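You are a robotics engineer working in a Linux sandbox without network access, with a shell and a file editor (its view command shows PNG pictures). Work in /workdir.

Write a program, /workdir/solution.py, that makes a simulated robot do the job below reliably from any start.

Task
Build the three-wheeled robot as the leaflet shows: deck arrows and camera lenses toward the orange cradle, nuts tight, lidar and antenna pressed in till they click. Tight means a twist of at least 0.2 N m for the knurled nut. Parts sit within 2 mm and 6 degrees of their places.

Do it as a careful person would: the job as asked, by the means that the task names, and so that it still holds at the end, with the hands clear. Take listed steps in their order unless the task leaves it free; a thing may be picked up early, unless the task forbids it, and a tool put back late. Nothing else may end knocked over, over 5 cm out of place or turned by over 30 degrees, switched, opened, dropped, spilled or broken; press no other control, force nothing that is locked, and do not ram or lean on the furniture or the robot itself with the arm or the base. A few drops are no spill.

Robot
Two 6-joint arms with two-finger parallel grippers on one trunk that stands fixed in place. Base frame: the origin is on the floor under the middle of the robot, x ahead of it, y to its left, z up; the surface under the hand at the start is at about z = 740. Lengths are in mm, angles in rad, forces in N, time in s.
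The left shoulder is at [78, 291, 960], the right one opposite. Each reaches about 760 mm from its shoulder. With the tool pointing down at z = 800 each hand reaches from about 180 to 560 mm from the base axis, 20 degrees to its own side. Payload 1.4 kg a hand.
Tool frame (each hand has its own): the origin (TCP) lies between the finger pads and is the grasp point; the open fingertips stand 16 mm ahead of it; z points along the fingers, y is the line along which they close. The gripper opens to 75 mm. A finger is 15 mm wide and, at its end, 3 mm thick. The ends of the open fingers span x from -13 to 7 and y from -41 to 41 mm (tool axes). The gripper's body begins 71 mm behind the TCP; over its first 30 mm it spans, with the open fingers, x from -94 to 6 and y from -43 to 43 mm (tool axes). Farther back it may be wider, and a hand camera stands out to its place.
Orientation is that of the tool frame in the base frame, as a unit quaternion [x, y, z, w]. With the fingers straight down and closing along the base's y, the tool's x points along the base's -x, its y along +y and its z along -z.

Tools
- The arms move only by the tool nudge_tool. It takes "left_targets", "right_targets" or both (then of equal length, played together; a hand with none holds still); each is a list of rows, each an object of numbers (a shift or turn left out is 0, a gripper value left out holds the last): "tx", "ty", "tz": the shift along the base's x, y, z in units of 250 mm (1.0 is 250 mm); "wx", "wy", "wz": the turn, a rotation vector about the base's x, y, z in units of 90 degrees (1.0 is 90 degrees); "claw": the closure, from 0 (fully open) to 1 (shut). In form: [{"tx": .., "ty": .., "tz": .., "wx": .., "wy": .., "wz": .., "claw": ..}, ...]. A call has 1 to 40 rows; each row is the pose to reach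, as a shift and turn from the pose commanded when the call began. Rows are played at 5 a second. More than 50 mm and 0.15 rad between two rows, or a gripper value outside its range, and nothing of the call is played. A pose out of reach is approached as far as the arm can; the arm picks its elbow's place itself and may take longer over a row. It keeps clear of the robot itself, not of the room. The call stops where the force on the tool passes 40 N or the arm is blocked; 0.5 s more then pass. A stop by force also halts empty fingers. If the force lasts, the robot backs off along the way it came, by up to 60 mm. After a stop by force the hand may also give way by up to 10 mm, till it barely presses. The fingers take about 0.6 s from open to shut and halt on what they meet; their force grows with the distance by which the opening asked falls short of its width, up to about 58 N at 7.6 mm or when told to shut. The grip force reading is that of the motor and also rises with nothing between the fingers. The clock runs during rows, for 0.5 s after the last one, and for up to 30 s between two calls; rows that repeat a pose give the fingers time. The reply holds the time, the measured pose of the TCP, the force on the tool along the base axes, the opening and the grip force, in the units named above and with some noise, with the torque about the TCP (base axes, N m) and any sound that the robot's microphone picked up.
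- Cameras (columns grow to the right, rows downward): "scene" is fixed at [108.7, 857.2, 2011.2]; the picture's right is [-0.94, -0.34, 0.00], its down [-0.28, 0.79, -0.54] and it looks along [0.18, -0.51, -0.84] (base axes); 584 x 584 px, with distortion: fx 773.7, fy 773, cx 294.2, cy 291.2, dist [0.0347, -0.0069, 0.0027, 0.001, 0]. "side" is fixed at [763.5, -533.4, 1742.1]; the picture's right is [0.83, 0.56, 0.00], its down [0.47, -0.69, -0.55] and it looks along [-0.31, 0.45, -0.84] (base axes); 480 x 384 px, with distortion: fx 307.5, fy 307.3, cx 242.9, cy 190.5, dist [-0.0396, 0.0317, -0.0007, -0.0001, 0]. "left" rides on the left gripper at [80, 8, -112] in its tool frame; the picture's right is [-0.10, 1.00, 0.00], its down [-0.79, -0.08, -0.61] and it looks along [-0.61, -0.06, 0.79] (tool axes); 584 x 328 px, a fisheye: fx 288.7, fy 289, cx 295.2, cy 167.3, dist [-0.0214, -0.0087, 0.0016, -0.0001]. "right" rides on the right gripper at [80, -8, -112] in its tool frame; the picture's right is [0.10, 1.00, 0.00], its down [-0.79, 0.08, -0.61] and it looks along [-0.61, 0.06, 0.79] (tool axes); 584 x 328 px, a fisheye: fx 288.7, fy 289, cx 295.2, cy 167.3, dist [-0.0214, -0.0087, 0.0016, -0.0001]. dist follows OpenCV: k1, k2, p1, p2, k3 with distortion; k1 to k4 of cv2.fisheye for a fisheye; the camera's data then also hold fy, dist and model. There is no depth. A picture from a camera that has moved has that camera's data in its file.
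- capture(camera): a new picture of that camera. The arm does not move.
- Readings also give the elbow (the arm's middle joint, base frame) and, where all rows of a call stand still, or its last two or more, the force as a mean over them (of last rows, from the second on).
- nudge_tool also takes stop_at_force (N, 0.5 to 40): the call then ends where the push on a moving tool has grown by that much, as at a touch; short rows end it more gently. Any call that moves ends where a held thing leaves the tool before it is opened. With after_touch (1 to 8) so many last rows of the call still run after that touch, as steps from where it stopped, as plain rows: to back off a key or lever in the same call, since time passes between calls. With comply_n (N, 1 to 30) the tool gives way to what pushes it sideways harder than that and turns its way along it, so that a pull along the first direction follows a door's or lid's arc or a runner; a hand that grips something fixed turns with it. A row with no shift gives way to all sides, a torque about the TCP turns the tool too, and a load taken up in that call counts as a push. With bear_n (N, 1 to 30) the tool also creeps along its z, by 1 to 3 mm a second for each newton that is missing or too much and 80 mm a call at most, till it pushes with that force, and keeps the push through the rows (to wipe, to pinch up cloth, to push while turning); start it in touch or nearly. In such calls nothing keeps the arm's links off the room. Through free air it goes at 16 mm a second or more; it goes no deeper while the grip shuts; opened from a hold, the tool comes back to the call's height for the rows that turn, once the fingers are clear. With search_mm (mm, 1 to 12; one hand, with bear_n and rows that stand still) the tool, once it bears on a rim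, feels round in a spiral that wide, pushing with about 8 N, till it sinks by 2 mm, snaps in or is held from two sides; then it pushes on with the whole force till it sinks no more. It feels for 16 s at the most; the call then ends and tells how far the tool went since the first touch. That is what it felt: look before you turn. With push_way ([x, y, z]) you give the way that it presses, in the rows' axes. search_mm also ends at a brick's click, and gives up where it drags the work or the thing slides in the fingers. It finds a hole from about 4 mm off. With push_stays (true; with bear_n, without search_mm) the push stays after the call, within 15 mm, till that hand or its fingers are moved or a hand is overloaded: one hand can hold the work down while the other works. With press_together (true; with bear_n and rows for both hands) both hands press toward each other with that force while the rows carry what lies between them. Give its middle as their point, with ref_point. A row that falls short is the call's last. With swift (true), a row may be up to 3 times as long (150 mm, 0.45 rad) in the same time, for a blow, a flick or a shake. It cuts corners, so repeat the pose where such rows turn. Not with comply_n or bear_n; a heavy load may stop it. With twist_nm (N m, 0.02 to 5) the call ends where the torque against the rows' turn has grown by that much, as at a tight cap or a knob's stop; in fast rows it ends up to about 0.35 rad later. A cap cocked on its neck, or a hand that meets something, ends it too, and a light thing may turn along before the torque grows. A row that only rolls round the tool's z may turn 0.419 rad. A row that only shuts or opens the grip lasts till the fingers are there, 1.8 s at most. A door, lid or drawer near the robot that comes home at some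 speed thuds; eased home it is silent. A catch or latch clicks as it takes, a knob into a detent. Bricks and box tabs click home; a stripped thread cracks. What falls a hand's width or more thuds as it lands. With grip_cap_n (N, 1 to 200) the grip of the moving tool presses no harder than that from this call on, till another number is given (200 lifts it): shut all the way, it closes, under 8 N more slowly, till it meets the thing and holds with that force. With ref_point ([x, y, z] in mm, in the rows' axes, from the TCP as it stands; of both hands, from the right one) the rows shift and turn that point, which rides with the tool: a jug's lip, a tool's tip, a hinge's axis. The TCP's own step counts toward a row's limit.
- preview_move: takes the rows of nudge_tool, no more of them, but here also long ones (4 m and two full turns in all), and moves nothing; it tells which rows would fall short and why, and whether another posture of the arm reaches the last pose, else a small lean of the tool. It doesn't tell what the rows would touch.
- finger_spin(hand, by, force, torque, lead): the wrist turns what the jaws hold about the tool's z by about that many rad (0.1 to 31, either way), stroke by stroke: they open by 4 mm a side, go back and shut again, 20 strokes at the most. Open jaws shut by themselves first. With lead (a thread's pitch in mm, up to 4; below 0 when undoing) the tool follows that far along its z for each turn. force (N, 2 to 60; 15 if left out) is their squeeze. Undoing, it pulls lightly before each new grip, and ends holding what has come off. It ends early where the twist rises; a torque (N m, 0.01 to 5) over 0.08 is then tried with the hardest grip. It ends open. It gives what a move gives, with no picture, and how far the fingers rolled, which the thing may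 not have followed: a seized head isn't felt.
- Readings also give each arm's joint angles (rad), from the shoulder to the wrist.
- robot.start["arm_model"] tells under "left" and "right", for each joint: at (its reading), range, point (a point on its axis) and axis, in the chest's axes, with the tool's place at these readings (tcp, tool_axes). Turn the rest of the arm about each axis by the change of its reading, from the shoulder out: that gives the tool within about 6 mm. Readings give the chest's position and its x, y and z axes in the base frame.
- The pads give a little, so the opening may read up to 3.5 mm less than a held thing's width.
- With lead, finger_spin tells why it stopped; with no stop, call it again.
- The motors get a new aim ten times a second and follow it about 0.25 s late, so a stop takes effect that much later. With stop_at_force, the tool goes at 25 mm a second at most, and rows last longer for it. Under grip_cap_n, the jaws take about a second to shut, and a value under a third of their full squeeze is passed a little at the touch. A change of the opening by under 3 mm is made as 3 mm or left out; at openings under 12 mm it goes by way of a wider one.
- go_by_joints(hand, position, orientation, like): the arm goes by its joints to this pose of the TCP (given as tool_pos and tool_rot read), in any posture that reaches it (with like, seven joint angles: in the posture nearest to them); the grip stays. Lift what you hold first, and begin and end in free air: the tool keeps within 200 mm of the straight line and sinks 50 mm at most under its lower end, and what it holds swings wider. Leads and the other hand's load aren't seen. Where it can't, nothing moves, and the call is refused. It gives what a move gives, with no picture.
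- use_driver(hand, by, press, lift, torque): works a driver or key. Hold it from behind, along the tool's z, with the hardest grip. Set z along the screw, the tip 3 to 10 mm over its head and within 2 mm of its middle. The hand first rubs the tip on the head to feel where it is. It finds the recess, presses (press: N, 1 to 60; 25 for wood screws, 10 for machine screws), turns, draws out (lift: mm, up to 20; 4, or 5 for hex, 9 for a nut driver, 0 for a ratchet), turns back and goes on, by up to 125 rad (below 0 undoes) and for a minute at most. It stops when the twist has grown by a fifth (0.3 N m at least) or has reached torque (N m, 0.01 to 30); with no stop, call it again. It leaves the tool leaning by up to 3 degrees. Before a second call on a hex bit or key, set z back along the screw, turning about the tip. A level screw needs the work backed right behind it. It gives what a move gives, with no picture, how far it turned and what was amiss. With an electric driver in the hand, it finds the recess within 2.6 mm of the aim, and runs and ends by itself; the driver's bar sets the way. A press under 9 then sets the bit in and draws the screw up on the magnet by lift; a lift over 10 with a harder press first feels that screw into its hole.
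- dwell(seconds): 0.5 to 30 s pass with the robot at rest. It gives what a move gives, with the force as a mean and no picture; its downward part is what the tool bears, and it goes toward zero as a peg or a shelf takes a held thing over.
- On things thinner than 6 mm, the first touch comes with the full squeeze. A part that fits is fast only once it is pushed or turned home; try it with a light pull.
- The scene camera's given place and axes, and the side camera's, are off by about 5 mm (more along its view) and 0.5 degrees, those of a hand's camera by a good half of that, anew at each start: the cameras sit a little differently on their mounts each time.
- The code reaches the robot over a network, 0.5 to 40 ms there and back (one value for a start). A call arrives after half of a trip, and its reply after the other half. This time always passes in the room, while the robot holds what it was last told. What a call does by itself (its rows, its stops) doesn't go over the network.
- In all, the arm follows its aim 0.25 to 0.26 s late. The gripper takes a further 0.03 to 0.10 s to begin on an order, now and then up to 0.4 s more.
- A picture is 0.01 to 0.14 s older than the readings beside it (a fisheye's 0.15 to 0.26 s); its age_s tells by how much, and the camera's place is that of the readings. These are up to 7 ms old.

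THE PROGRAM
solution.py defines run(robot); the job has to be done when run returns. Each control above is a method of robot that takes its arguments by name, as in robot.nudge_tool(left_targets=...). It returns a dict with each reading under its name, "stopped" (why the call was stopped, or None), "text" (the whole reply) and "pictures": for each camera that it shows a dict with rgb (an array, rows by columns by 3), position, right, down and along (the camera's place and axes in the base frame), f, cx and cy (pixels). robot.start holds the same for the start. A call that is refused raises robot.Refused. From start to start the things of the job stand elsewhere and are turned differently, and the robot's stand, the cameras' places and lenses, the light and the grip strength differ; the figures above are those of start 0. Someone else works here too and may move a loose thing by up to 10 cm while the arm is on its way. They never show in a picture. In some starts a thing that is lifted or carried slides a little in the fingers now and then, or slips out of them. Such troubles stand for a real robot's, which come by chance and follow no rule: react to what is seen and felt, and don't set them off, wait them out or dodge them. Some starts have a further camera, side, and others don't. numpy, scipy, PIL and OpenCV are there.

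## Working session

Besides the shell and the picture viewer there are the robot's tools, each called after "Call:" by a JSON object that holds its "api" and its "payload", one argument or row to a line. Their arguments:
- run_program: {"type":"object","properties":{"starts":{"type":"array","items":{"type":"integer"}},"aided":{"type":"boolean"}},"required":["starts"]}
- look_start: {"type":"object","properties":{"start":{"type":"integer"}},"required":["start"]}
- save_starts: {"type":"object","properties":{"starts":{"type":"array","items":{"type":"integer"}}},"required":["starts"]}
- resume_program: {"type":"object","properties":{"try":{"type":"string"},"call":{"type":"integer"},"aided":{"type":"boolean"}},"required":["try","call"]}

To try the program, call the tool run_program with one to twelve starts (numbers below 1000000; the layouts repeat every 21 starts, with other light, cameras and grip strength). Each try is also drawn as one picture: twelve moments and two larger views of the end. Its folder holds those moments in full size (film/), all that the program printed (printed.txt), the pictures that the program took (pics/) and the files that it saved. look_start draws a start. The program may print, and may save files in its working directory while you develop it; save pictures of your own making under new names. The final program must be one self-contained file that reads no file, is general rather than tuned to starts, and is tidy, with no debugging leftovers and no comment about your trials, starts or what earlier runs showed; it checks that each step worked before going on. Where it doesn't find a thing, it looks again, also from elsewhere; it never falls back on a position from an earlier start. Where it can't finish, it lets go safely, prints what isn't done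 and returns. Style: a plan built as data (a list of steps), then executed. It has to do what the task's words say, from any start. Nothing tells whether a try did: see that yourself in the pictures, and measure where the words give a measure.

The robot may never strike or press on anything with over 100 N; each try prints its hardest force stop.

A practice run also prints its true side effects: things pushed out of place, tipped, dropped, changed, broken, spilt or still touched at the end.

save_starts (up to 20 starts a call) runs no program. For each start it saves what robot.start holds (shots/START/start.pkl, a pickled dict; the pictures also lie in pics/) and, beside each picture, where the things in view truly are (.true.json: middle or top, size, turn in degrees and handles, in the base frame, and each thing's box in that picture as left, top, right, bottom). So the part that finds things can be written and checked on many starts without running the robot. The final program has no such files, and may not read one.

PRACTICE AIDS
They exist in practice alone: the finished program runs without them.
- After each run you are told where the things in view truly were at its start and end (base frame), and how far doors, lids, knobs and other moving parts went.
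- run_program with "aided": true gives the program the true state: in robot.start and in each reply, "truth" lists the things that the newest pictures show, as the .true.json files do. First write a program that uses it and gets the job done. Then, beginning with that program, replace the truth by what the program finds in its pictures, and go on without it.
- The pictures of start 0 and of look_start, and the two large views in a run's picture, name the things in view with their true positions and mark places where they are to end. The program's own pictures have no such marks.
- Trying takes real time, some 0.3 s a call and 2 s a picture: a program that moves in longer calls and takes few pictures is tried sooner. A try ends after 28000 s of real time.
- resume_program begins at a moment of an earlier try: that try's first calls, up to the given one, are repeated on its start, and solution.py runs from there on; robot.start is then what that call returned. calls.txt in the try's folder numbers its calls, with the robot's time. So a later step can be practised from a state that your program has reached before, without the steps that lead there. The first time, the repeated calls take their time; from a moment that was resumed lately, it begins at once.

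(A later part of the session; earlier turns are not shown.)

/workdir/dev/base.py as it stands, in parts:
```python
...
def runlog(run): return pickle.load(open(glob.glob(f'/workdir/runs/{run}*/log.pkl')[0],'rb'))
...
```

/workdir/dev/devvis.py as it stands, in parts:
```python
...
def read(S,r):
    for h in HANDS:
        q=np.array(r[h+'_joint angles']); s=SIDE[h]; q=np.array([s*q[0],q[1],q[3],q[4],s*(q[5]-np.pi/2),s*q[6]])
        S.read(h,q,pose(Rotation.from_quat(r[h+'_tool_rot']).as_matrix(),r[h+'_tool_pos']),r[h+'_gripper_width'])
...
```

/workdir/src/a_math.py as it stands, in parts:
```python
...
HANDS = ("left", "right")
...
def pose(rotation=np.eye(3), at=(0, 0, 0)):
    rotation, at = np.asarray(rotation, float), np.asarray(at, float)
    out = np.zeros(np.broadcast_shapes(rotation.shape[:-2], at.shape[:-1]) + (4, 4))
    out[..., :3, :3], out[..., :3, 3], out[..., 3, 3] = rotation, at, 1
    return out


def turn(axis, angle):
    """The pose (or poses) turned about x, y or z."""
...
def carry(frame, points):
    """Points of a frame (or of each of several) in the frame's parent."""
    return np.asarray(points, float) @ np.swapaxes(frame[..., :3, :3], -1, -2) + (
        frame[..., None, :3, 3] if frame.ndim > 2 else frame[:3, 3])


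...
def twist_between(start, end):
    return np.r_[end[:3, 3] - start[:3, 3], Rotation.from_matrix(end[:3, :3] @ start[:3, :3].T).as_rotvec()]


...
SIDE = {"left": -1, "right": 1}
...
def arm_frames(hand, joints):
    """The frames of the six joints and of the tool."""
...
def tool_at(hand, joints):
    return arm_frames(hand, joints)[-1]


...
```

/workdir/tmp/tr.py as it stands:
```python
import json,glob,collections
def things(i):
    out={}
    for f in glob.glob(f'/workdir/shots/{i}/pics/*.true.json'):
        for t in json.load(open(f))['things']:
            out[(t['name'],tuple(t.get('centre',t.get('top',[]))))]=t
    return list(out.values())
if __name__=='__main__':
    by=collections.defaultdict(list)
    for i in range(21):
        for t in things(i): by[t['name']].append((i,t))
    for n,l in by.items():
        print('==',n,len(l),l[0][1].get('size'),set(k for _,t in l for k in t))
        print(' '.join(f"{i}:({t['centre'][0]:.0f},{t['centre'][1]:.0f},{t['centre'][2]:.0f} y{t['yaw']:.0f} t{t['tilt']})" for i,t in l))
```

View /workdir/start0/pics/000_scene.png

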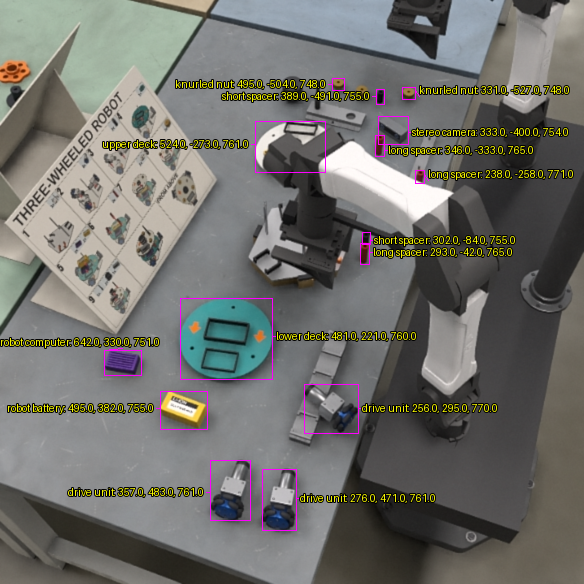

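```bash
cd /workdir && python tmp/tr.py | head -150; ls runs/009*/ runs/008*/; tail -c 1500 runs/009*/calls.txt
```

```text
== drive unit 63 [93.0, 54.0, 54.0] {'yaw', 'foot_top_z', 'name', 'box', 'size', 'tilt', 'centre'}
0:(276,471,761 y98 t11) 0:(357,483,761 y94 t11) 0:(256,295,770 y160 t12) 1:(398,478,761 y-109 t12) 1:(331,258,761 y105 t12) 1:(354,69,761 y111 t11) 2:(418,382,761 y97 t16) 2:(391,255,771 y180 t0) 2:(391,170,771 y180 t0) 3:(463,478,761 y163 t12) 3:(341,305,771 y180 t0) 3:(277,153,761 y-53 t13) 4:(363,390,761 y154 t12) 4:(292,208,767 y175 t11) 4:(271,70,761 y101 t20) 5:(527,472,761 y-142 t23) 5:(344,281,770 y129 t9) 5:(391,170,771 y180 t0) 6:(426,464,761 y174 t18) 6:(341,305,771 y180 t0) 6:(341,220,771 y180 t0) 7:(535,377,761 y-18 t11) 7:(391,155,771 y180 t0) 7:(391,70,771 y180 t0) 8:(502,519,761 y10 t14) 8:(502,445,761 y4 t20) 8:(286,175,761 y83 t11) 9:(376,290,761 y81 t22) 9:(423,463,761 y-3 t20) 9:(400,82,761 y175 t11) 10:(391,440,771 y180 t0) 10:(517,462,761 y-23 t11) 10:(465,352,761 y-2 t11) 11:(291,340,771 y180 t0) 11:(266,450,761 y-122 t12) 11:(238,-81,761 y91 t12) 12:(241,390,771 y180 t0) 12:(282,250,761 y93 t12) 12:(203,150,761 y-86 t12) 13:(391,440,771 y180 t0) 13:(391,355,771 y180 t0) 13:(377,565,761 y-77 t17) 14:(234,364,761 y76 t17) 14:(471,480,761 y135 t11) 14:(291,170,771 y180 t0) 15:(391,440,771 y180 t0) 15:(402,582,761 y-62 t11) 15:(447,259,761 y-41 t12) 16:(510,486,761 y10 t12) 16:(241,285,761 y-106 t14) 16:(317,480,761 y38 t11) 17:(291,440,771 y180 t0) 17:(291,355,771 y180 t0) 17:(291,270,771 y180 t0) 18:(322,367,761 y-174 t17) 18:(341,205,771 y180 t0) 18:(341,120,771 y180 t0) 19:(296,493,761 y148 t16) 19:(291,355,771 y180 t0) 19:(291,270,771 y180 t0) 20:(368,406,761 y-82 t24) 20:(441,305,771 y180 t0) 20:(377,113,761 y-85 t21)
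== short spacer 63 [15.0, 15.0, 30.0] {'yaw', 'foot_top_z', 'name', 'box', 'size', 'tilt', 'centre'}
0:(378,-236,755 y-61 t0) 0:(302,-84,755 y15 t0) 0:(389,-491,755 y90 t0) 1:(379,-289,755 y103 t0) 1:(449,-526,755 y94 t0) 1:(448,-144,755 y166 t0) 2:(387,83,755 y-48 t0) 2:(341,-39,755 y-141 t0) 2:(708,-329,755 y-174 t0) 3:(378,-232,755 y71 t0) 3:(350,-159,755 y37 t0) 3:(339,-102,755 y-124 t0) 4:(386,61,755 y-102 t0) 4:(333,-16,755 y57 t0) 4:(407,-340,755 y-28 t0) 5:(389,9,755 y129 t0) 5:(394,-283,755 y93 t0) 5:(363,-477,755 y63 t0) 6:(310,5,755 y74 t0) 6:(313,99,755 y173 t0) 6:(305,-72,755 y-61 t0) 7:(372,-78,755 y85 t0) 7:(450,-476,755 y-131 t0) 7:(415,-280,755 y-19 t0) 8:(295,87,755 y-75 t0) 8:(343,-379,755 y54 t0) 8:(610,-322,755 y50 t0) 9:(420,-66,755 y163 t0) 9:(438,-337,755 y173 t0) 9:(523,-336,755 y-42 t0) 10:(368,99,755 y-31 t0) 10:(461,-267,755 y-93 t0) 10:(457,-365,755 y46 t0) 11:(276,-499,755 y-147 t0) 11:(219,136,755 y-60 t0) 11:(272,-258,755 y172 t0) 12:(528,3,755 y99 t0) 12:(455,-314,747 y174 t90) 12:(305,-242,755 y117 t0) 13:(362,17,755 y-129 t0) 13:(353,-272,761 y-28 t0) 13:(598,-266,755 y-124 t0) 14:(285,-45,755 y93 t0) 14:(311,111,755 y-38 t0) 14:(242,-422,761 y21 t0) 15:(415,-57,755 y46 t0) 15:(457,-217,755 y90 t0) 15:(376,149,755 y-73 t0) 16:(233,98,755 y124 t0) 16:(547,-105,755 y46 t0) 16:(613,-149,755 y171 t0) 17:(253,205,755 y-137 t0) 17:(603,-223,755 y-26 t0) 17:(229,-419,755 y178 t0) 18:(349,-386,755 y-167 t0) 18:(294,-372,761 y171 t0) 18:(667,-293,755 y-10 t0) 19:(253,183,755 y179 t0) 19:(319,-73,755 y-5 t0) 19:(354,-324,755 y-56 t0) 20:(483,-130,755 y-64 t0) 20:(445,-276,755 y89 t0) 20:(463,-228,755 y159 t0)
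== long spacer 63 [15.0, 15.0, 50.0] {'yaw', 'foot_top_z', 'name', 'box', 'size', 'tilt', 'centre'}
0:(346,-333,765 y-145 t0) 0:(238,-258,771 y46 t0) 0:(293,-42,765 y30 t0) 1:(384,-60,765 y72 t0) 1:(445,-477,765 y-46 t0) 1:(380,-208,765 y178 t0) 2:(335,-496,765 y86 t0) 2:(762,-375,765 y68 t0) 2:(341,-166,771 y-147 t0) 3:(565,-441,765 y-34 t0) 3:(499,-463,765 y-135 t0) 3:(418,-504,765 y-131 t0) 4:(342,-214,765 y-4 t0) 4:(331,-174,765 y42 t0) 4:(261,-267,747 y-76 t90) 5:(387,-67,765 y84 t0) 5:(596,-504,765 y17 t0) 5:(352,-23,765 y178 t0) 6:(517,-331,769 y81 t0) 6:(381,-503,765 y-12 t0) 6:(259,-360,765 y159 t0) 7:(394,-459,765 y111 t0) 7:(417,-634,765 y-85 t0) 7:(570,-458,756 y171 t67) 8:(268,-319,765 y-48 t0) 8:(308,-74,765 y158 t0) 8:(569,-442,765 y30 t0) 9:(420,16,765 y-125 t0) 9:(363,-14,765 y17 t0) 9:(482,-362,765 y52 t0) 10:(450,-179,765 y168 t0) 10:(610,-255,747 y-25 t90) 10:(350,-192,771 y-154 t0) 11:(349,-390,765 y-138 t0) 11:(238,-505,765 y133 t0) 11:(314,-393,765 y-81 t0) 12:(293,-310,765 y-78 t0) 12:(540,-296,765 y-65 t0) 12:(515,-433,765 y70 t0) 13:(342,-108,771 y-134 t0) 13:(679,-279,765 y-99 t0) 13:(309,-198,765 y96 t0) 14:(352,-408,765 y-141 t0) 14:(352,-506,765 y-76 t0) 14:(359,-247,765 y-102 t0) 15:(426,-284,765 y54 t0) 15:(473,-273,765 y14 t0) 15:(439,-324,765 y-81 t0) 16:(249,-36,765 y161 t0) 16:(593,-352,765 y-41 t0) 16:(383,-482,765 y106 t0) 17:(268,15,765 y70 t0) 17:(253,68,765 y46 t0) 17:(294,-73,747 y-82 t90) 18:(626,-445,765 y91 t0) 18:(392,-430,765 y-174 t0) 18:(275,-281,765 y-59 t0) 19:(301,-121,765 y-54 t0) 19:(612,-155,765 y-109 t0) 19:(327,-179,765 y153 t0) 20:(372,-197,765 y-166 t0) 20:(405,-65,765 y40 t0) 20:(493,-358,765 y-117 t0)
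== lower deck 21 [172.0, 172.0, 17.0] {'yaw', 'foot_top_z', 'name', 'box', 'size', 'tilt', 'centre'}
0:(481,221,760 y-170 t0) 1:(624,243,760 y180 t8) 2:(555,227,760 y-9 t0) 3:(511,281,760 y-2 t0) 4:(520,165,760 y-90 t0) 5:(601,221,760 y-95 t0) 6:(560,250,760 y-166 t0) 7:(603,211,756 y7 t5) 8:(559,250,760 y-180 t0) 9:(586,269,760 y-163 t0) 10:(623,302,760 y-179 t8) 11:(470,215,760 y-90 t0) 12:(452,271,760 y169 t0) 13:(570,315,760 y-90 t0) 14:(470,215,760 y-90 t0) 15:(612,318,760 y-6 t0) 16:(470,215,760 y-90 t0) 17:(470,315,760 y-90 t0) 18:(512,232,759 y169 t7) 19:(454,326,760 y7 t0) 20:(620,265,760 y-90 t0)
== upper deck 21 [172.0, 172.0, 18.0] {'yaw', 'foot_top_z', 'name', 'box', 'size', 'tilt', 'centre'}
0:(524,-273,761 y4 t8) 1:(570,-205,761 y-90 t0) 2:(570,-255,761 y-90 t0) 3:(520,-205,761 y-90 t0) 4:(551,-329,761 y-89 t0) 5:(570,-255,761 y-90 t0) 6:(553,-219,761 y179 t0) 7:(570,-355,761 y-90 t0) 8:(520,-205,761 y-90 t0) 9:(620,-205,761 y-90 t0) 10:(570,-155,761 y-90 t0) 11:(470,-255,761 y-90 t0) 12:(420,-205,761 y-90 t0) 13:(570,-155,761 y-90 t0) 14:(470,-255,761 y-90 t0) 15:(570,-155,761 y-90 t0) 16:(470,-255,761 y-90 t0) 17:(470,-155,761 y-90 t0) 18:(520,-305,761 y-90 t0) 19:(470,-155,761 y-90 t0) 20:(620,-205,761 y-90 t0)
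== robot battery 21 [72.0, 36.0, 30.0] {'yaw', 'foot_top_z', 'name', 'box', 'size', 'tilt', 'centre'}
0:(495,382,755 y178 t0) 1:(594,485,755 y-121 t0) 2:(530,408,755 y-180 t0) 3:(688,510,755 y146 t0) 4:(623,432,755 y53 t0) 5:(728,375,755 y-74 t0) 6:(656,427,755 y-175 t0) 7:(363,-21,755 y-25 t0) 8:(417,311,755 y103 t0) 9:(564,457,755 y82 t0) 10:(778,411,755 y47 t0) 11:(430,417,755 y-75 t0) 12:(272,478,755 y-144 t0) 13:(478,459,755 y-80 t0) 14:(606,350,755 y71 t0) 15:(601,540,755 y73 t0) 16:(468,404,755 y163 t0) 17:(577,522,755 y-84 t0) 18:(670,218,755 y1 t0) 19:(425,553,755 y90 t0) 20:(720,412,755 y167 t0)
== robot computer 21 [56.0, 34.0, 22.0] {'yaw', 'foot_top_z', 'name', 'box', 'size', 'tilt', 'centre'}
0:(642,330,751 y-171 t0) 1:(724,411,751 y-70 t0) 2:(727,384,751 y-175 t0) 3:(706,245,751 y48 t0) 4:(740,309,751 y-80 t0) 5:(383,438,751 y-15 t0) 6:(607,512,751 y109 t0) 7:(435,303,751 y78 t0) 8:(413,492,751 y-63 t0) 9:(757,462,751 y-168 t0) 10:(631,490,751 y-46 t0) 11:(611,296,751 y11 t0) 12:(527,445,751 y-178 t0) 13:(721,526,751 y74 t0) 14:(348,308,751 y92 t0) 15:(472,388,751 y94 t0) 16:(645,280,751 y-142 t0) 17:(351,538,751 y-69 t0) 18:(786,257,751 y149 t0) 19:(646,465,751 y34 t0) 20:(755,312,751 y152 t0)
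== stereo camera 21 [66.0, 24.0, 28.0] {'yaw', 'foot_top_z', 'name', 'box', 'size', 'tilt', 'centre'}
0:(333,-400,754 y155 t0) 1:(424,-402,754 y61 t0) 2:(428,-419,754 y138 t0) 3:(313,-468,754 y141 t0) 4:(416,-576,754 y46 t0) 5:(452,-455,754 y68 t0) 6:(405,-319,754 y1 t0) 7:(397,-168,754 y96 t0) 8:(369,-125,754 y-100 t0) 9:(478,-259,754 y-87 t0) 10:(344,-408,754 y128 t0) 11:(313,-193,754 y-166 t0) 12:(276,-156,754 y14 t0) 13:(780,-293,754 y65 t0) 14:(292,-389,754 y-100 t0) 15:(370,-416,754 y-31 t0) 16:(318,-355,754 y26 t0) 17:(661,-317,754 y-127 t0) 18:(385,-285,754 y110 t0) 19:(584,-412,754 y-51 t0) 20:(477,-464,754 y104 t0)
== knurled nut 42 [27.0, 27.0, 17.0] {'yaw', 'foot_top_z', 'name', 'box', 'size', 'tilt', 'centre'}
0:(495,-504,748 y130 t0) 0:(331,-527,748 y-50 t0) 1:(338,-82,748 y-121 t0) 1:(430,-307,748 y172 t0) 2:(411,-214,748 y-76 t0) 2:(692,-116,748 y-118 t0) 3:(400,-125,748 y-81 t0) 3:(620,-329,748 y67 t0) 4:(349,-409,748 y110 t0) 4:(406,-467,748 y37 t0) 5:(753,-381,748 y69 t0) 5:(419,-525,748 y23 t0) 6:(387,-146,748 y-110 t0) 6:(420,-265,748 y159 t0) 7:(340,-169,748 y167 t0) 7:(439,-535,748 y-120 t0) 8:(359,-212,748 y160 t0) 8:(670,-409,748 y48 t0) 9:(736,122,748 y138 t0) 9:(496,-126,748 y166 t0) 10:(430,-73,748 y-48 t0) 10:(446,-122,748 y-88 t0) 11:(336,-263,748 y121 t0) 11:(319,-344,748 y90 t0) 12:(240,-33,748 y3 t0) 12:(574,-84,748 y116 t0) 13:(406,-240,748 y175 t0) 13:(374,180,748 y-59 t0) 14:(575,-485,748 y81 t0) 14:(435,-371,748 y6 t0) 15:(383,-167,748 y152 t0) 15:(454,-134,748 y-174 t0) 16:(348,-424,748 y157 t0) 16:(257,-498,748 y-169 t0) 17:(587,-57,748 y86 t0) 17:(297,-318,748 y-114 t0) 18:(353,-523,748 y-143 t0) 18:(695,-334,748 y7 t0) 19:(350,-249,748 y-177 t0) 19:(295,-12,748 y-66 t0) 20:(451,-370,748 y-74 t0) 20:(678,-440,748 y-79 t0)
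runs/008_start38/:
calls.txt
film
film.png
log.pkl
pics
printed.txt
solution.py

runs/009_start17/:
calls.txt
film
film.png
log.pkl
pics
printed.txt
solution.py
l
137 269.2 s nudge_tool
138 270.7 s nudge_tool
139 271.6 s nudge_tool
140 273.1 s nudge_tool
141 274.0 s nudge_tool
142 275.6 s nudge_tool
143 277.1 s nudge_tool
144 278.6 s nudge_tool
145 279.5 s nudge_tool
146 280.4 s nudge_tool
147 281.9 s nudge_tool
148 283.4 s nudge_tool
149 285.0 s nudge_tool
150 285.9 s nudge_tool
151 286.9 s nudge_tool
152 288.4 s nudge_tool
153 289.9 s nudge_tool
154 290.9 s nudge_tool
155 294.8 s nudge_tool
156 297.9 s nudge_tool
157 304.6 s nudge_tool
158 308.5 s nudge_tool
159 311.6 s nudge_tool
160 318.4 s nudge_tool
161 322.3 s nudge_tool
162 325.4 s nudge_tool
163 332.1 s nudge_tool
164 336.1 s nudge_tool
165 339.2 s nudge_tool
166 345.9 s nudge_tool
167 349.8 s nudge_tool
168 352.9 s nudge_tool
169 359.6 s nudge_tool
170 363.6 s nudge_tool
171 366.7 s nudge_tool
172 373.4 s nudge_tool
173 377.3 s nudge_tool
174 380.4 s nudge_tool
175 387.2 s nudge_tool
176 391.1 s nudge_tool
177 394.2 s nudge_tool
178 400.9 s nudge_tool
179 402.0 s nudge_tool
180 407.5 s dwell
181 408.6 s nudge_tool
182 414.2 s dwell
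183 415.3 s nudge_tool
184 420.8 s dwell
185 422.0 s nudge_tool
186 427.5 s dwell
187 429.6 s nudge_tool
188 430.9 s nudge_tool
189 432.6 s nudge_tool
190 434.0 s nudge_tool
191 435.3 s nudge_tool
192 436.4 s nudge_tool
193 437.5 s nudge_tool
194 438.8 s nudge_tool
195 440.1 s nudge_tool
196 441.9 s nudge_tool
197 443.6 s nudge_tool
198 445.3 s nudge_tool
199 447.8 s nudge_tool
200 450.3 s nudge_tool
201 452.1 s nudge_tool
202 454.2 s nudge_tool
```

```bash
cd /workdir && cat > tmp/r1.py <<'E'
exec(open('/workdir/dev/devvis.py').read())
L=runlog('009'); print(len(L)); e=L[20]; print({k:v for k,v in e['r'].items() if k!='text'}); print(e['r']['text'])
D=[]
for e in L:
    r=e['r']
    for h in HANDS:
        q=np.array(r[h+'_joint angles']); s=SIDE[h]; q=np.array([s*q[0],q[1],q[3],q[4],s*(q[5]-np.pi/2),s*q[6]])
        T=pose(Rotation.from_quat(r[h+'_tool_rot']).as_matrix(),r[h+'_tool_pos']); D.append(twist_between(tool_at(h,q),T))
D=np.array(D)*np.r_[1,1,1,[57.3]*3]; print(D[::2].mean(0),D[::2].std(0),D[1::2].mean(0),D[1::2].std(0))
for e in L:
    if e['r'].get('stopped'): print(e['r']['stopped'])
print(set(k for e in L for k in e['r']))
E
python tmp/r1.py; cat tmp/e5.py; head -c 2500 runs/009*/printed.txt
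```

```text
202
{'stopped': None, 't': 27.8, 'left_tool_pos': [479.3, 248.3, 878.6], 'left_tool_rot': [0.083, 0.997, -0.006, -0.002], 'left_force': [-6.7, 0.5, -1.5], 'left_ft_torque': [0.07, 0.03, -0.05], 'left_gripper_width': 75.0, 'left_gripper_force': 0.0, 'left_joint angles': [0.122, 0.836, 0.0, 1.047, 1.262, 1.559, -0.044], 'left_elbow': [273.8, 274.0, 1136.9], 'right_tool_pos': [278.7, -432.4, 975.9], 'right_tool_rot': [0.006, 1.0, 0.0, -0.011], 'right_force': [0.8, 0.9, 0.0], 'right_ft_torque': [-0.01, 0.0, 0.02], 'right_gripper_width': 75.0, 'right_gripper_force': 0.1, 'right_joint angles': [-0.463, 0.103, 0.0, 1.738, 1.321, 1.581, -0.45], 'right_elbow': [102.1, -321.0, 1222.9], "left joints allow a turn about the tool's z of": [2.094, -2.094], 'chest position': [-0.3, 0.2, 959.9], 'chest axes': [[1.0, 0.0, 0.0], [0.0, 1.0, 0.0], [0.0, 0.0, 1.0]], 'truth': [{'name': 'drive unit', 'centre': [291.0, 440.0, 771.0], 'size': [93.0, 54.0, 54.0], 'yaw': 180.0, 'tilt': 0, 'foot_top_z': [744.0, 798.0]}, {'name': 'drive unit', 'centre': [291.0, 355.0, 771.0], 'size': [93.0, 54.0, 54.0], 'yaw': 180.0, 'tilt': 0, 'foot_top_z': [744.0, 798.0]}, {'name': 'drive unit', 'centre': [291.0, 270.0, 771.0], 'size': [93.0, 54.0, 54.0], 'yaw': 180.0, 'tilt': 0, 'foot_top_z': [744.0, 798.0]}, {'name': 'short spacer', 'centre': [253.0, 205.0, 755.0], 'size': [15.0, 15.0, 30.0], 'yaw': -137.0, 'tilt': 0, 'foot_top_z': [740.0, 770.0]}, {'name': 'short spacer', 'centre': [603.0, -223.0, 755.0], 'size': [15.0, 15.0, 30.0], 'yaw': -26.0, 'tilt': 0, 'foot_top_z': [740.0, 770.0]}, {'name': 'short spacer', 'centre': [229.0, -419.0, 755.0], 'size': [15.0, 15.0, 30.0], 'yaw': 178.0, 'tilt': 0, 'foot_top_z': [740.0, 770.0]}, {'name': 'long spacer', 'centre': [268.0, 15.0, 765.0], 'size': [15.0, 15.0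, 50.0], 'yaw': 70.0, 'tilt': 0, 'foot_top_z': [740.0, 790.0]}, {'name': 'long spacer', 'centre': [253.0, 68.0, 765.0], 'size': [15.0, 15.0, 50.0], 'yaw': 46.0, 'tilt': 0, 'foot_top_z': [740.0, 790.0]}, {'name': 'long spacer', 'centre': [294.0, -73.0, 747.0], 'size': [15.0, 15.0, 50.0], 'yaw': -82.0, 'tilt': 90, 'foot_top_z': [737.0, 757.0]}, {'name': 'lower deck', 'centre': [470.0, 315.0, 760.0], 'size': [172.0, 172.0, 17.0], 'yaw': -90.0, 'tilt': 0, 'foot_top_z': [752.0, 769.0]}, {'name': 'upper deck', 'centre': [470.0, -155.0, 761.0], 'size': [172.0, 172.0, 18.0], 'yaw': -90.0, 'tilt': 0, 'foot_top_z': [752.0, 770.0]}, {'name': 'robot battery', 'centre': [577.0, 522.0, 755.0], 'size': [72.0, 36.0, 30.0], 'yaw': -84.0, 'tilt': 0, 'foot_top_z': [740.0, 770.0]}, {'name': 'robot computer', 'centre': [351.0, 538.0, 751.0], 'size': [56.0, 34.0, 22.0], 'yaw': -69.0, 'tilt': 0, 'foot_top_z': [740.0, 762.0]}, {'name': 'stereo camera', 'centre': [661.0, -317.0, 754.0], 'size': [66.0, 24.0, 28.0], 'yaw': -127.0, 'tilt': 0, 'foot_top_z': [740.0, 768.0]}, {'name': 'knurled nut', 'centre': [587.0, -57.0, 748.0], 'size': [27.0, 27.0, 17.0], 'yaw': 86.0, 'tilt': 0, 'foot_top_z': [740.0, 757.0]}, {'name': 'knurled nut', 'centre': [297.0, -318.0, 748.0], 'size': [27.0, 27.0, 17.0], 'yaw': -114.0, 'tilt': 0, 'foot_top_z': [740.0, 757.0]}]}
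t: 27.8
left_tool_pos: [479.3, 248.3, 878.6]
left_tool_rot: [0.083, 0.997, -0.006, -0.002]
left_force: [-6.7, 0.5, -1.5]
left_ft_torque: [0.07, 0.03, -0.05]
left_gripper_width: 75.0
left_gripper_force: 0.0
left_joint angles: [0.122, 0.836, 0.0, 1.047, 1.262, 1.559, -0.044]
left_elbow: [273.8, 274.0, 1136.9]
right_tool_pos: [278.7, -432.4, 975.9]
right_tool_rot: [0.006, 1.0, 0.0, -0.011]
right_force: [0.8, 0.9, 0.0]
right_ft_torque: [-0.01, 0.0, 0.02]
right_gripper_width: 75.0
right_gripper_force: 0.1
right_joint angles: [-0.463, 0.103, 0.0, 1.738, 1.321, 1.581, -0.45]
right_elbow: [102.1, -321.0, 1222.9]
left joints allow a turn about the tool's z of: [2.094, -2.094]
chest position: [-0.3, 0.2, 959.9]
chest axes: [[1.0, 0.0, 0.0], [0.0, 1.0, 0.0], [0.0, 0.0, 1.0]]
[ 0.03  0.1  -0.04 -0.01  0.    0.  ] [0.21 0.26 0.24 0.06 0.07 0.06] [ 0.03 -0.03  0.07  0.01 -0.03  0.02] [0.19 0.3  0.27 0.04 0.05 0.07]
{'left_elbow', 'left_gripper_force', 'left_joint angles', 'left_gripper_width', 'truth', 't', 'right_tool_rot', 'right_mean force', 'chest axes', 'left_force', 'right_gripper_width', 'right_elbow', 'right_force', 'left_tool_rot', "right joints allow a turn about the tool's z of", 'right_gripper_force', 'left_ft_torque', 'right_tool_pos', 'stopped', 'left_tool_pos', 'chest position', 'pictures', 'text', 'right_joint angles', 'left_mean force', 'right_ft_torque', "left joints allow a turn about the tool's z of"}
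def run(robot):
    x=X(robot)
    try: main(x,robot)
    finally: x.dump()
def main(x,robot):
    pass; C=(430,80); room=Room(robot.start['truth'],C,[(340,-398,35,800),(535,-440,20,760)])
    db=np.radians([.3,1.4,.9,1.1,.9,1.0])
    for h,T in(('left',pose(toolR(-10,0),(480,250,880))),('right',pose(toolR(0,40),(600,-220,900)))):
        x.go(h,T); q0=ik(h,T); t=q0.copy()
        for i in range(60):
            t=q0+.7*(t-q0)+np.radians(rng.choice([.1,.25,.6])*rng.normal(size=6)); q=joints(h,x.r)
            c=t+np.sign(t-q)*db*rng.uniform(.8,1.15,6); n=rng.choice([2,5]); c0=ik(h,x.cmd[h])
            x.rows(h,[fk(h,c0+(c-c0)*(k+1)/n) for k in range(n)]); x.log[-1]['tag']=('walk',n)
        for i in range(24):
            t=q0+np.radians(.5*rng.normal(size=6)); m=i%3
            A=np.linspace(1.5,.6,(8,12,10)[m]); rows=[fk(h,t+a*db*np.array([1,1,-1,-1,1,1])*(-1)**(k+i)) for k,a in enumerate(A) for _ in range((2,1,3)[m])]+[fk(h,t)]
            x.rows(h,rows); x.log[-1]['tag']=('dither',m)
        for i in range(4):
            t=q0+np.radians(.5*rng.normal(size=6))*0; x.rows(h,[fk(h,t+db*np.array([1,1,-1,-1,1,1])*1.5*(-1)**i)]*2+[fk(h,t)]); x.log[-1]['tag']=('back',i)
            x.r=robot.dwell(seconds=5); x.log.append(dict(kind='move',h=h,cmd=x.cmd[h],r=x.r,tag=('dwell',i)))
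    # contact
    h='left'; x.go(h,pose(toolR(15,0),(450,480,900)),claw=1); x.line(h,pose(toolR(15,0),(450,480,790)))
    for z in (770,760,750,745,740,730,720,700,680,660,700,740,760,790):
        r=x.line(h,pose(toolR(15,0),(450,480,z)),step=5); x.log[-1]['tag']=('press',z); print(z,r['left_tool_pos'],r['left_force'],np.degrees(ik(h,x.cmd[h])-joints(h,r)))
    x.dump()
770 [454.6, 485.6, 784.0] [0.5, 1.0, 1.8] [-0.31  1.21  1.23 -1.15  0.41  0.39]
760 [454.8, 485.9, 773.2] [0.2, 0.3, 1.1] [-0.31  1.15  1.3  -1.15  0.41  0.39]
750 [454.9, 485.6, 763.2] [0.2, 0.4, 2.2] [-0.31  1.26  1.03 -0.99  0.41  0.39]
745 [455.3, 485.8, 757.8] [0.9, 0.8, 2.2] [-0.31  1.19  1.17 -1.01  0.41  0.39]
740 [454.8, 485.7, 755.9] [0.8, 1.4, 5.1] [-0.31  1.65  1.   -1.3   0.41  0.39]
730 [454.8, 485.8, 755.5] [-1.6, 0.1, 9.4] [-0.31  2.78  1.16 -2.53  0.41  0.39]
720 [455.1, 485.7, 755.3] [-3.1, -0.6, 12.7] [-0.31  4.02  1.21 -3.82  0.41  0.39]
700 [454.8, 486.0, 754.6] [-7.3, -1.9, 20.3] [-0.31  6.24  1.53 -6.65  0.41  0.39]
680 [455.0, 485.9, 753.8] [-6.4, -2.0, 27.6] [-0.31  8.25  2.18 -9.94  0.41  0.39]
660 [453.5, 485.4, 749.1] [-7.0, -2.7, 33.7] [ -0.31   9.36   3.5  -13.91   0.41   0.28]
700 [455.0, 486.0, 754.8] [1.2, 1.4, 20.9] [-0.31  5.32  3.13 -8.14  0.41  0.39]
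740 [455.3, 485.8, 756.4] [5.3, 3.6, 8.5] [-0.31  1.07  2.09 -2.27  0.41  0.39]
760 [455.0, 485.6, 757.2] [6.6, 2.8, 1.2] [-0.25 -1.03  1.35  0.45  0.41  0.39]
790 [443.6, 480.4, 774.0] [2.4, 1.3, -2.4] [-0.25 -1.92 -0.43  0.67  0.41  0.39]
```

```bash
cd /workdir && cat tmp/show.py tmp/g.py tmp/e2.py; ls runs/006*/pics | head -40
```

```text
import sys,pickle; sys.path.insert(0,'/workdir/dev')
from base import *
# show.py run scale cols idx... (idx = n or n:x0,y0,x1,y1 ; r suffix rotates)
run,sc,cols=sys.argv[1],float(sys.argv[2]),int(sys.argv[3])
L=[e for e in pickle.load(open(glob.glob(f'/workdir/runs/{run}*/log.pkl')[0],'rb')) if e['kind']=='pic']
ims=[]
for a in sys.argv[4:]:
    rot=a.endswith('r'); a=a.rstrip('r'); n=int(a.split(':')[0]); im=L[n-1]['pic']['rgb']
    if ':' in a: x0,y0,x1,y1=map(int,a.split(':')[1].split(',')); im=im[y0:y1,x0:x1]
    if rot: im=im[::-1,::-1]
    im=cv2.resize(np.ascontiguousarray(im),None,fx=sc,fy=sc,interpolation=cv2.INTER_CUBIC); cv2.putText(im,str(n),(4,14),0,0.5,(255,255,0),1); ims.append(im)
H=max(i.shape[0] for i in ims);W=max(i.shape[1] for i in ims); rows=(len(ims)+cols-1)//cols
m=np.zeros((rows*H,cols*W,3),np.uint8)
for k,i in enumerate(ims): m[k//cols*H:k//cols*H+i.shape[0],k%cols*W:k%cols*W+i.shape[1]]=i
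save('/workdir/tmp/a.png',m)
import sys; sys.path.insert(0,'dev')
from base import *
from explore_lib import *
L=pics('006')
def plane(n,ax,c0,s=3.2):
    e=L[n-1]; T=readT('left',e['r']); a=np.arange(-130,120,1/s); z=np.arange(-260,40,1/s); A,Z=np.meshgrid(a,z)
    P=np.stack([A,0*A+c0,Z] if ax=='x' else [0*A+c0,A,Z],-1)@T[:3,:3].T+T[:3,3]
    uv=proj(e['pic'],P).astype(np.float32); im=cv2.remap(e['pic']['rgb'],uv[...,0],uv[...,1],cv2.INTER_CUBIC)
    im=(255*(im/255.)**.55).astype(np.uint8)
    for u in range(-120,120,20):
        for v in range(-240,40,20): cv2.circle(im,(int((u+130)*s),int((v+260)*s)),2,(255,0,0) if u and v else (0,255,0),-1)
    return im
save('tmp/a.png',np.hstack([plane(15,'x',0),plane(17,'y',0)]))
im=np.vstack([L[0]['pic']['rgb'],L[4]['pic']['rgb']]); im=cv2.resize((255*(im/255.)**.5).astype(np.uint8),None,fx=2.5,fy=2.5,interpolation=cv2.INTER_CUBIC)
save('tmp/b.png',np.vstack([im[280:820],im[1100:]]))
def run(robot):
    x=X(robot)
    def goq(h,qs,**k): return x.rows(h,[fk(h,q) for q in qs],**k)
    x.go('right',pose(toolR(-30,0),(274,-450,1000)))
    x.go('left',pose(toolR(-10,30),(520,220,900)))
    q0=ik('left',x.cmd['left'])
    for j in range(6):
        e=np.eye(6)[j]
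        for a in [3,3.3,3.6,3.9,3.6,3.0,2.4,1.8,1.2,.6,0,-.6,-1.2,0]:
            q=q0+np.radians(a)*e*(1 if j>2 else .6); goq('left',[q]); x.log[-1]['tag']=('step',j,a)
    for k in range(3): x.r=robot.dwell(seconds=1); x.log.append(dict(kind='move',h='left',cmd=x.cmd['left'],r=x.r,tag=('dwell',0,k)))
    # gripper pictures
    x.go('left',pose(toolR(0,0),(400,250,960)))
    for c in (0,.25,.5,.75,1):
        x.rows('left',[x.cmd['left']]*5,claw=c); x.cap('left','claw')
    x.rows('left',[x.cmd['left']]*5,claw=0)
    x.go('right',pose(toolR(0,0),(400,-250,960)))
    for c in (0,.5,1):
        x.rows('right',[x.cmd['right']]*5,claw=c); x.cap('right','claw')
    x.rows('right',[x.cmd['right']]*5,claw=0)
    for p,R in [((300,-110,960),toolR(70,35)),((300,-110,1020),toolR(70,55))]:
      x.go('right',pose(R,p))
      for az,tilt,roll in [(-20,0,0),(-20,0,-60),(-20,0,-115),(-20,0,60),(-20,0,115),(-20,40,0)]:
        x.go('left',pose(toolR(az,tilt,roll),(380,130,900)))
        x.cap('right','hand')
    x.dump()
000_left.json
000_left.png
000_right.json
000_right.png
000_scene.json
000_scene.png
000_side.json
000_side.png
106_left.json
106_left.png
108_left.json
108_left.png
110_left.json
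110_left.png
113_left.json
113_left.png
115_left.json
115_left.png
120_right.json
120_right.png
122_right.json
122_right.png
125_right.json
125_right.png
130_right.json
130_right.png
132_right.json
132_right.png
135_right.json
135_right.png
138_right.json
138_right.png
140_right.json
140_right.png
143_right.json
143_right.png
146_right.json
146_right.png
149_right.json
149_right.png
```

```bash
cd /workdir && python tmp/g.py && echo ok
```

```text
ok
```

View /workdir/tmp/a.png

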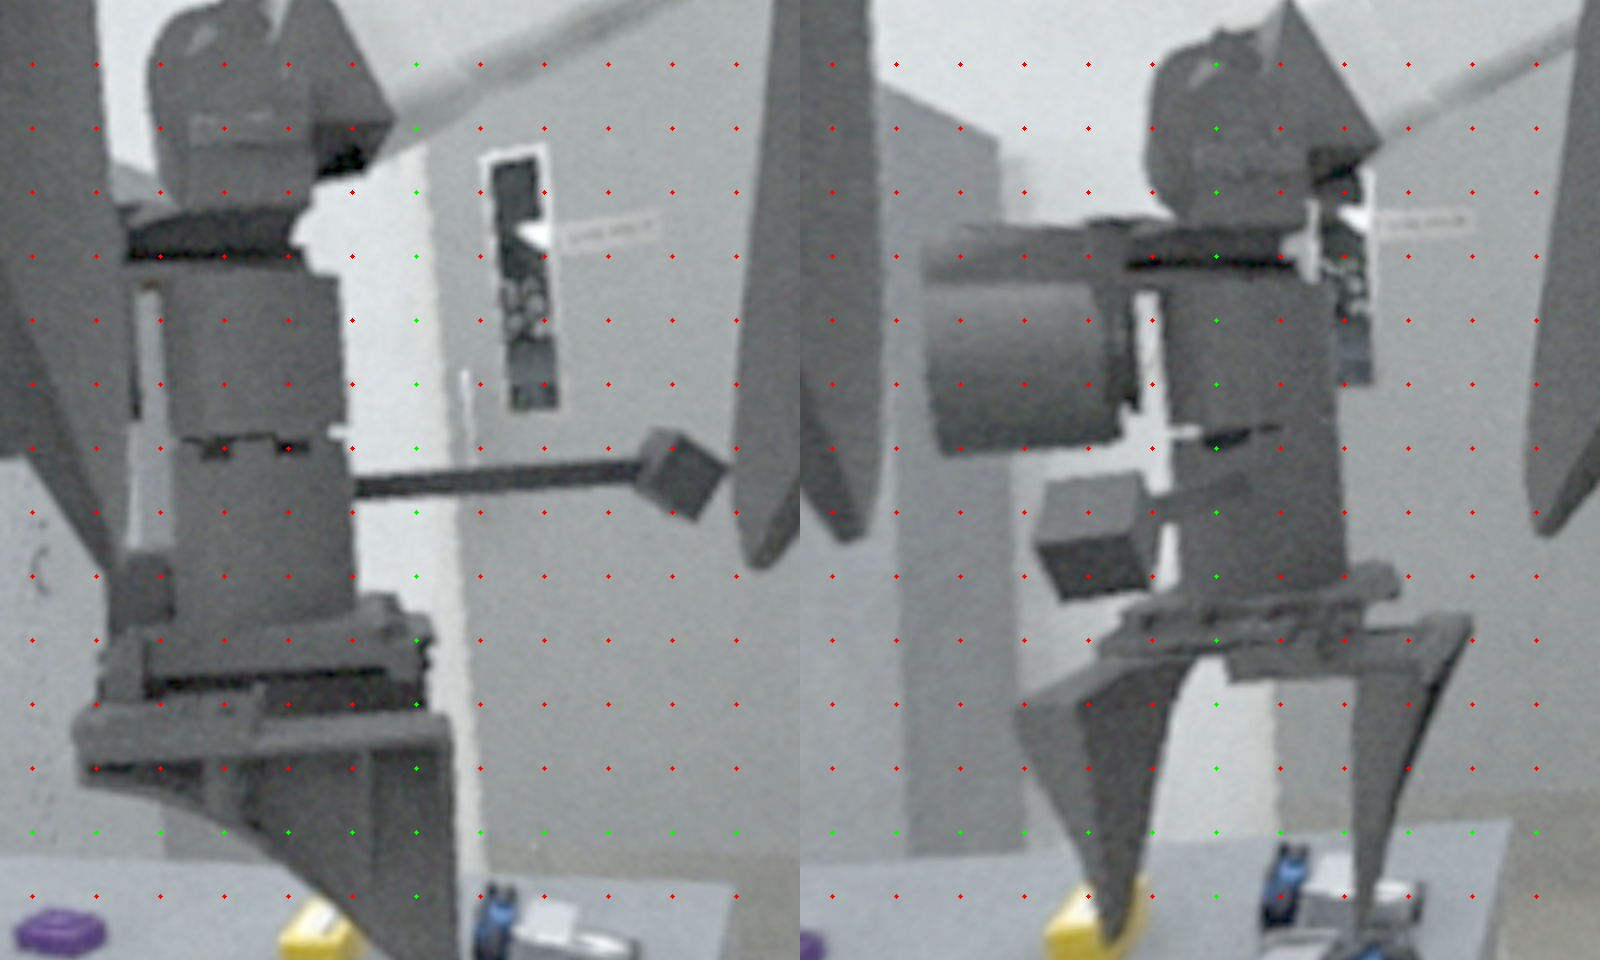

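```bash
cd /workdir && cat > src/c_parts.py <<'E'
# ---------------------------------------------------------------- the kit, the station and the hand

STUD_OUT, STUD_TOP = 66.0, 131.0
THIRDS = turn("z", np.arange(3) * 2 * np.pi / 3)
STATION = turn("z", np.pi)
LYING = turn("y", np.pi / 2)


def hexagon(far, near):
    half = (near - far / 2) / np.sin(np.pi / 3)
    return np.vstack(carry(THIRDS, [(far, -half, 0), (far, half, 0)]))[:, :2]


def cradle(material):
    return [box(xs, (side * inner, side * 22.2), (29.9, 41.3), material) for side in (-1, 1)
            for xs, inner in (((59.9, 96.2), 18.7), ((59.9, 63.3), 14.1), ((92.7, 96.2), 14.1))]


def deck(material, arrows):
    solids = [cylinder(86.05, 0, 3.5, material, sides=72),
              *threefold([cylinder(3.25, 1, 3.55, "hole", (-STUD_OUT, 0), sides=12)])]
    for x, y in arrows:
        solids += [prism([(x, y - 13.2), (x, y + 13.2), (x + 15.6, y)], 1, 3.6, "orange"),
                   box((x - 10.3, x), (y - 4.8, y + 4.8), (1, 3.6), "orange")]
    return solids


def spacer(half, material):
    return [cylinder(7, -half, half, material), cylinder(3.05, -half - 0.05, half + 0.05, "hole", sides=12)]


# Sections of a finger: z, x from, x to, gap to the pad's plane, thickness at the front and at the back.
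FINGER = np.array([(14.3, -4.6, 6.6, 0, 2.7, 2), (-12.4, -28.9, 6.6, 0.35, 7.5, 3), (-40, -60, 7.1, 2.1, 18.4, 7)])


def finger(side):
    sections = [[(front, side * gap, z), (front, side * thick, z), (back, side * gap, z), (back, side * thin, z)]
                for z, back, front, gap, thick, thin in FINGER]
    return [(np.array(a + b), "gripper") for a, b in zip(sections, sections[1:])]


def racks():
    """The fixed racks and the leaflet, in base axes from the middle of the chassis."""
    solids = [box((-158, -121), (165, 385), (0, 16), "fixture"), box((-188, -163), (-406, -135), (0, 6), "fixture"),
              box((-20, 110), (-408, -372), (0, 14.5), "fixture"), box((-25, 115), (-418, -360), (0, 4), "fixture")]
    solids += [cylinder(2.5, 6, 20, "steel", (-175, -155 - 46 * k), sides=8) for k in range(6)]
    return solids


SOLIDS = {
    "chassis": [prism(hexagon(96.7, 80), 25.9, 29.9, "plate"), prism(hexagon(92.7, 75.8), 0, 25.9, "wood"),
                *cradle("orange"), *threefold(cradle("black"))[6:],
                *threefold([cylinder(2.85, 29.9, 130.6, "steel", (-STUD_OUT, 0), sides=16),
                            box((-89.8, -81), (-14.75, 14.75), (26.4, 33.4), "dark"),
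                            box((-89.8, -75.8), (-14.75, 14.75), (0, 26.4), "wood")])],
    "racks": racks(),
    "leaflet": [(np.array([(x, y, z) for x, z in ((236, 0), (420, 0), (330, 300), (320, 300)) for y in (-230, 230)], float),
                 "unknown")],
    "drive": [box((-13.55, 13.55), (-17.55, 17.55), (-14.45, 14.45), "alloy"),
              *moved(LYING, [cylinder(11.9, -43.7, -13.55, "steel"), cylinder(11.9, -51.5, -43.7, "black"),
                             cylinder(25.6, 19, 39.5, "rubber"), cylinder(18.5, 19, 40, "blue")])],
    "short": spacer(15, "black"),
    "long": spacer(25, "red"),
    "lower": [*deck("teal", [(-12.8, -62.2), (-12.8, 62.2)]), *rim(-8.1, 18.95, 36.95, 2.25, 3.5, 16),
              *rim(52.1, 17.95, 28.95, 2.25, 3.5, 11)],
    "upper": [*deck("white", [(-27.5, -50.1)]), *rim(57.9, 12.9, 33.9, 2.25, 3.5, 11),
              cylinder(18.5, 3.5, 17, "black", sides=32), cylinder(10.1, 3.5, 17.05, "hole"),
              cylinder(7.5, 3.5, 12.6, "brass", (-30.2, 52)), cylinder(3.6, 3.5, 12.65, "hole", (-30.2, 52), sides=12)],
    "nut": [cylinder(13.1, 6.3, 17, "brass"), cylinder(5.9, 0, 6.3, "brass"), cylinder(2.8, -0.05, 17.05, "hole", sides=12)],
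    "battery": [box((-17.65, 17.65), (-35.5, 35.5), (0, 30), "yellow"), box((-12, 12), (-25, 25), (1, 30.1), "label")],
    "computer": [box((-16.5, 16.5), (-27.6, 27.6), (0, 16.7), "purple"), box((-12.9, 12.9), (-22.5, 22.5), (16.7, 22), "fins")],
    "stereo": [box((-11.3, 11.3), (-32.3, 32.3), (0, 28), "alloy"), box((0, 11.5), (-32.1, 32.1), (10.9, 26.8), "black")],
    "lidar": [cylinder(9.1, 0, 8.3, "black"), cylinder(24.65, 8.3, 22.3, "dark", sides=32),
              cylinder(23.1, 22.3, 43.4, "black", sides=32)],
    "antenna": [cylinder(6.35, 0, 24.4, "black", sides=16), cylinder(4.6, 24.4, 78, "black", top_radius=3.6, sides=16)],
    "finger+": finger(1),
    "finger-": finger(-1),
    "palm": [box((-98, 10), (-66, 66), (-75, -38), "unknown"), cylinder(33, -260, -75, "unknown", (-44, 0), sides=8),
             box((-20, 68), (-12, 12), (-122, -106), "unknown")],
}
SHAPES = {kind: Shape(solids) for kind, solids in SOLIDS.items()}


def finger_balls():
    """Balls (x, y, z, radius) that fill the finger on the side of +y, its pad at y = 0."""
    balls = []
    for z in (14.5, 11, 7, 3, -2, -8, -15, -23, -32, -42, -52):
        back = np.interp(-z, (-16, 12.4, 40, 52), (-5, -29, -60, -96))
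        radius = np.interp(-z, (-16, 12.4, 40, 52), (1.5, 3.7, 9.2, 12))
        count = int((7 - back - 2 * radius) / max(4, 1.5 * radius)) + 2
        balls += [(x, radius, z, radius) for x in np.linspace(back + radius, 7 - radius, count)]
    return np.array(balls)


FINGER_BALLS = finger_balls()
PALM_BALLS = np.array([(x, y, -66, 12) for x in np.linspace(-85, -2, 6) for y in np.linspace(-32, 32, 5)]
                      + [(x, y, -88, 14) for x in np.linspace(-80, -8, 4) for y in (-29, 0, 29)]
                      + [(-44, 0, z, 31) for z in (-110, -135, -165)] + [(x, 0, -114, 7) for x in range(0, 70, 12)])


def hand_balls(hand, opening):
    """Balls that fill a hand, in its tool frame."""
    one = FINGER_BALLS + (0, opening / 2, 0, 0)
    return np.vstack([one, one * (1, -1, 1, 1), PALM_BALLS, (82, -8 * SIDE[hand], -115, 18)])


def link_balls(hand, joints):
    """Balls along the wrist and the arm, in the base frame."""
    frames = arm_frames(hand, joints)
    along = [(3, [(-62, 0, 74, 33), (0, 0, 30, 38), (0, 0, 0, 42)]),
             (2, [(-60 * min(1, 3 * u), 0, 245 * u, 45) for u in (0, 0.2, 0.4, 0.6, 0.8)]),
             (1, [(0, 0, 264 * u, 48) for u in (0.4, 0.7)])]
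    return np.concatenate([placed(frames[link], np.array(balls, float)) for link, balls in along], -2)


def placed(frame, balls):
    middles = carry(frame, balls[:, :3])
    return np.concatenate([middles, np.broadcast_to(balls[:, 3:], middles.shape[:-1] + (1,))], -1)


E
python - <<'E'
exec(open('/workdir/src/a_math.py').read()); exec(open('/workdir/src/b_shapes.py').read())
import time;t=time.time()
exec(open('/workdir/src/c_parts.py').read()); print(time.time()-t,len(hand_balls('left',20)),{k:len(s.planes) for k,s in SHAPES.items()})
E
```

```text
0.3696889877319336 174 {'chassis': 214, 'racks': 84, 'leaflet': 6, 'drive': 110, 'short': 40, 'long': 40, 'lower': 186, 'upper': 251, 'nut': 66, 'battery': 12, 'computer': 12, 'stereo': 12, 'lidar': 94, 'antenna': 36, 'finger+': 14, 'finger-': 14, 'palm': 22}
```

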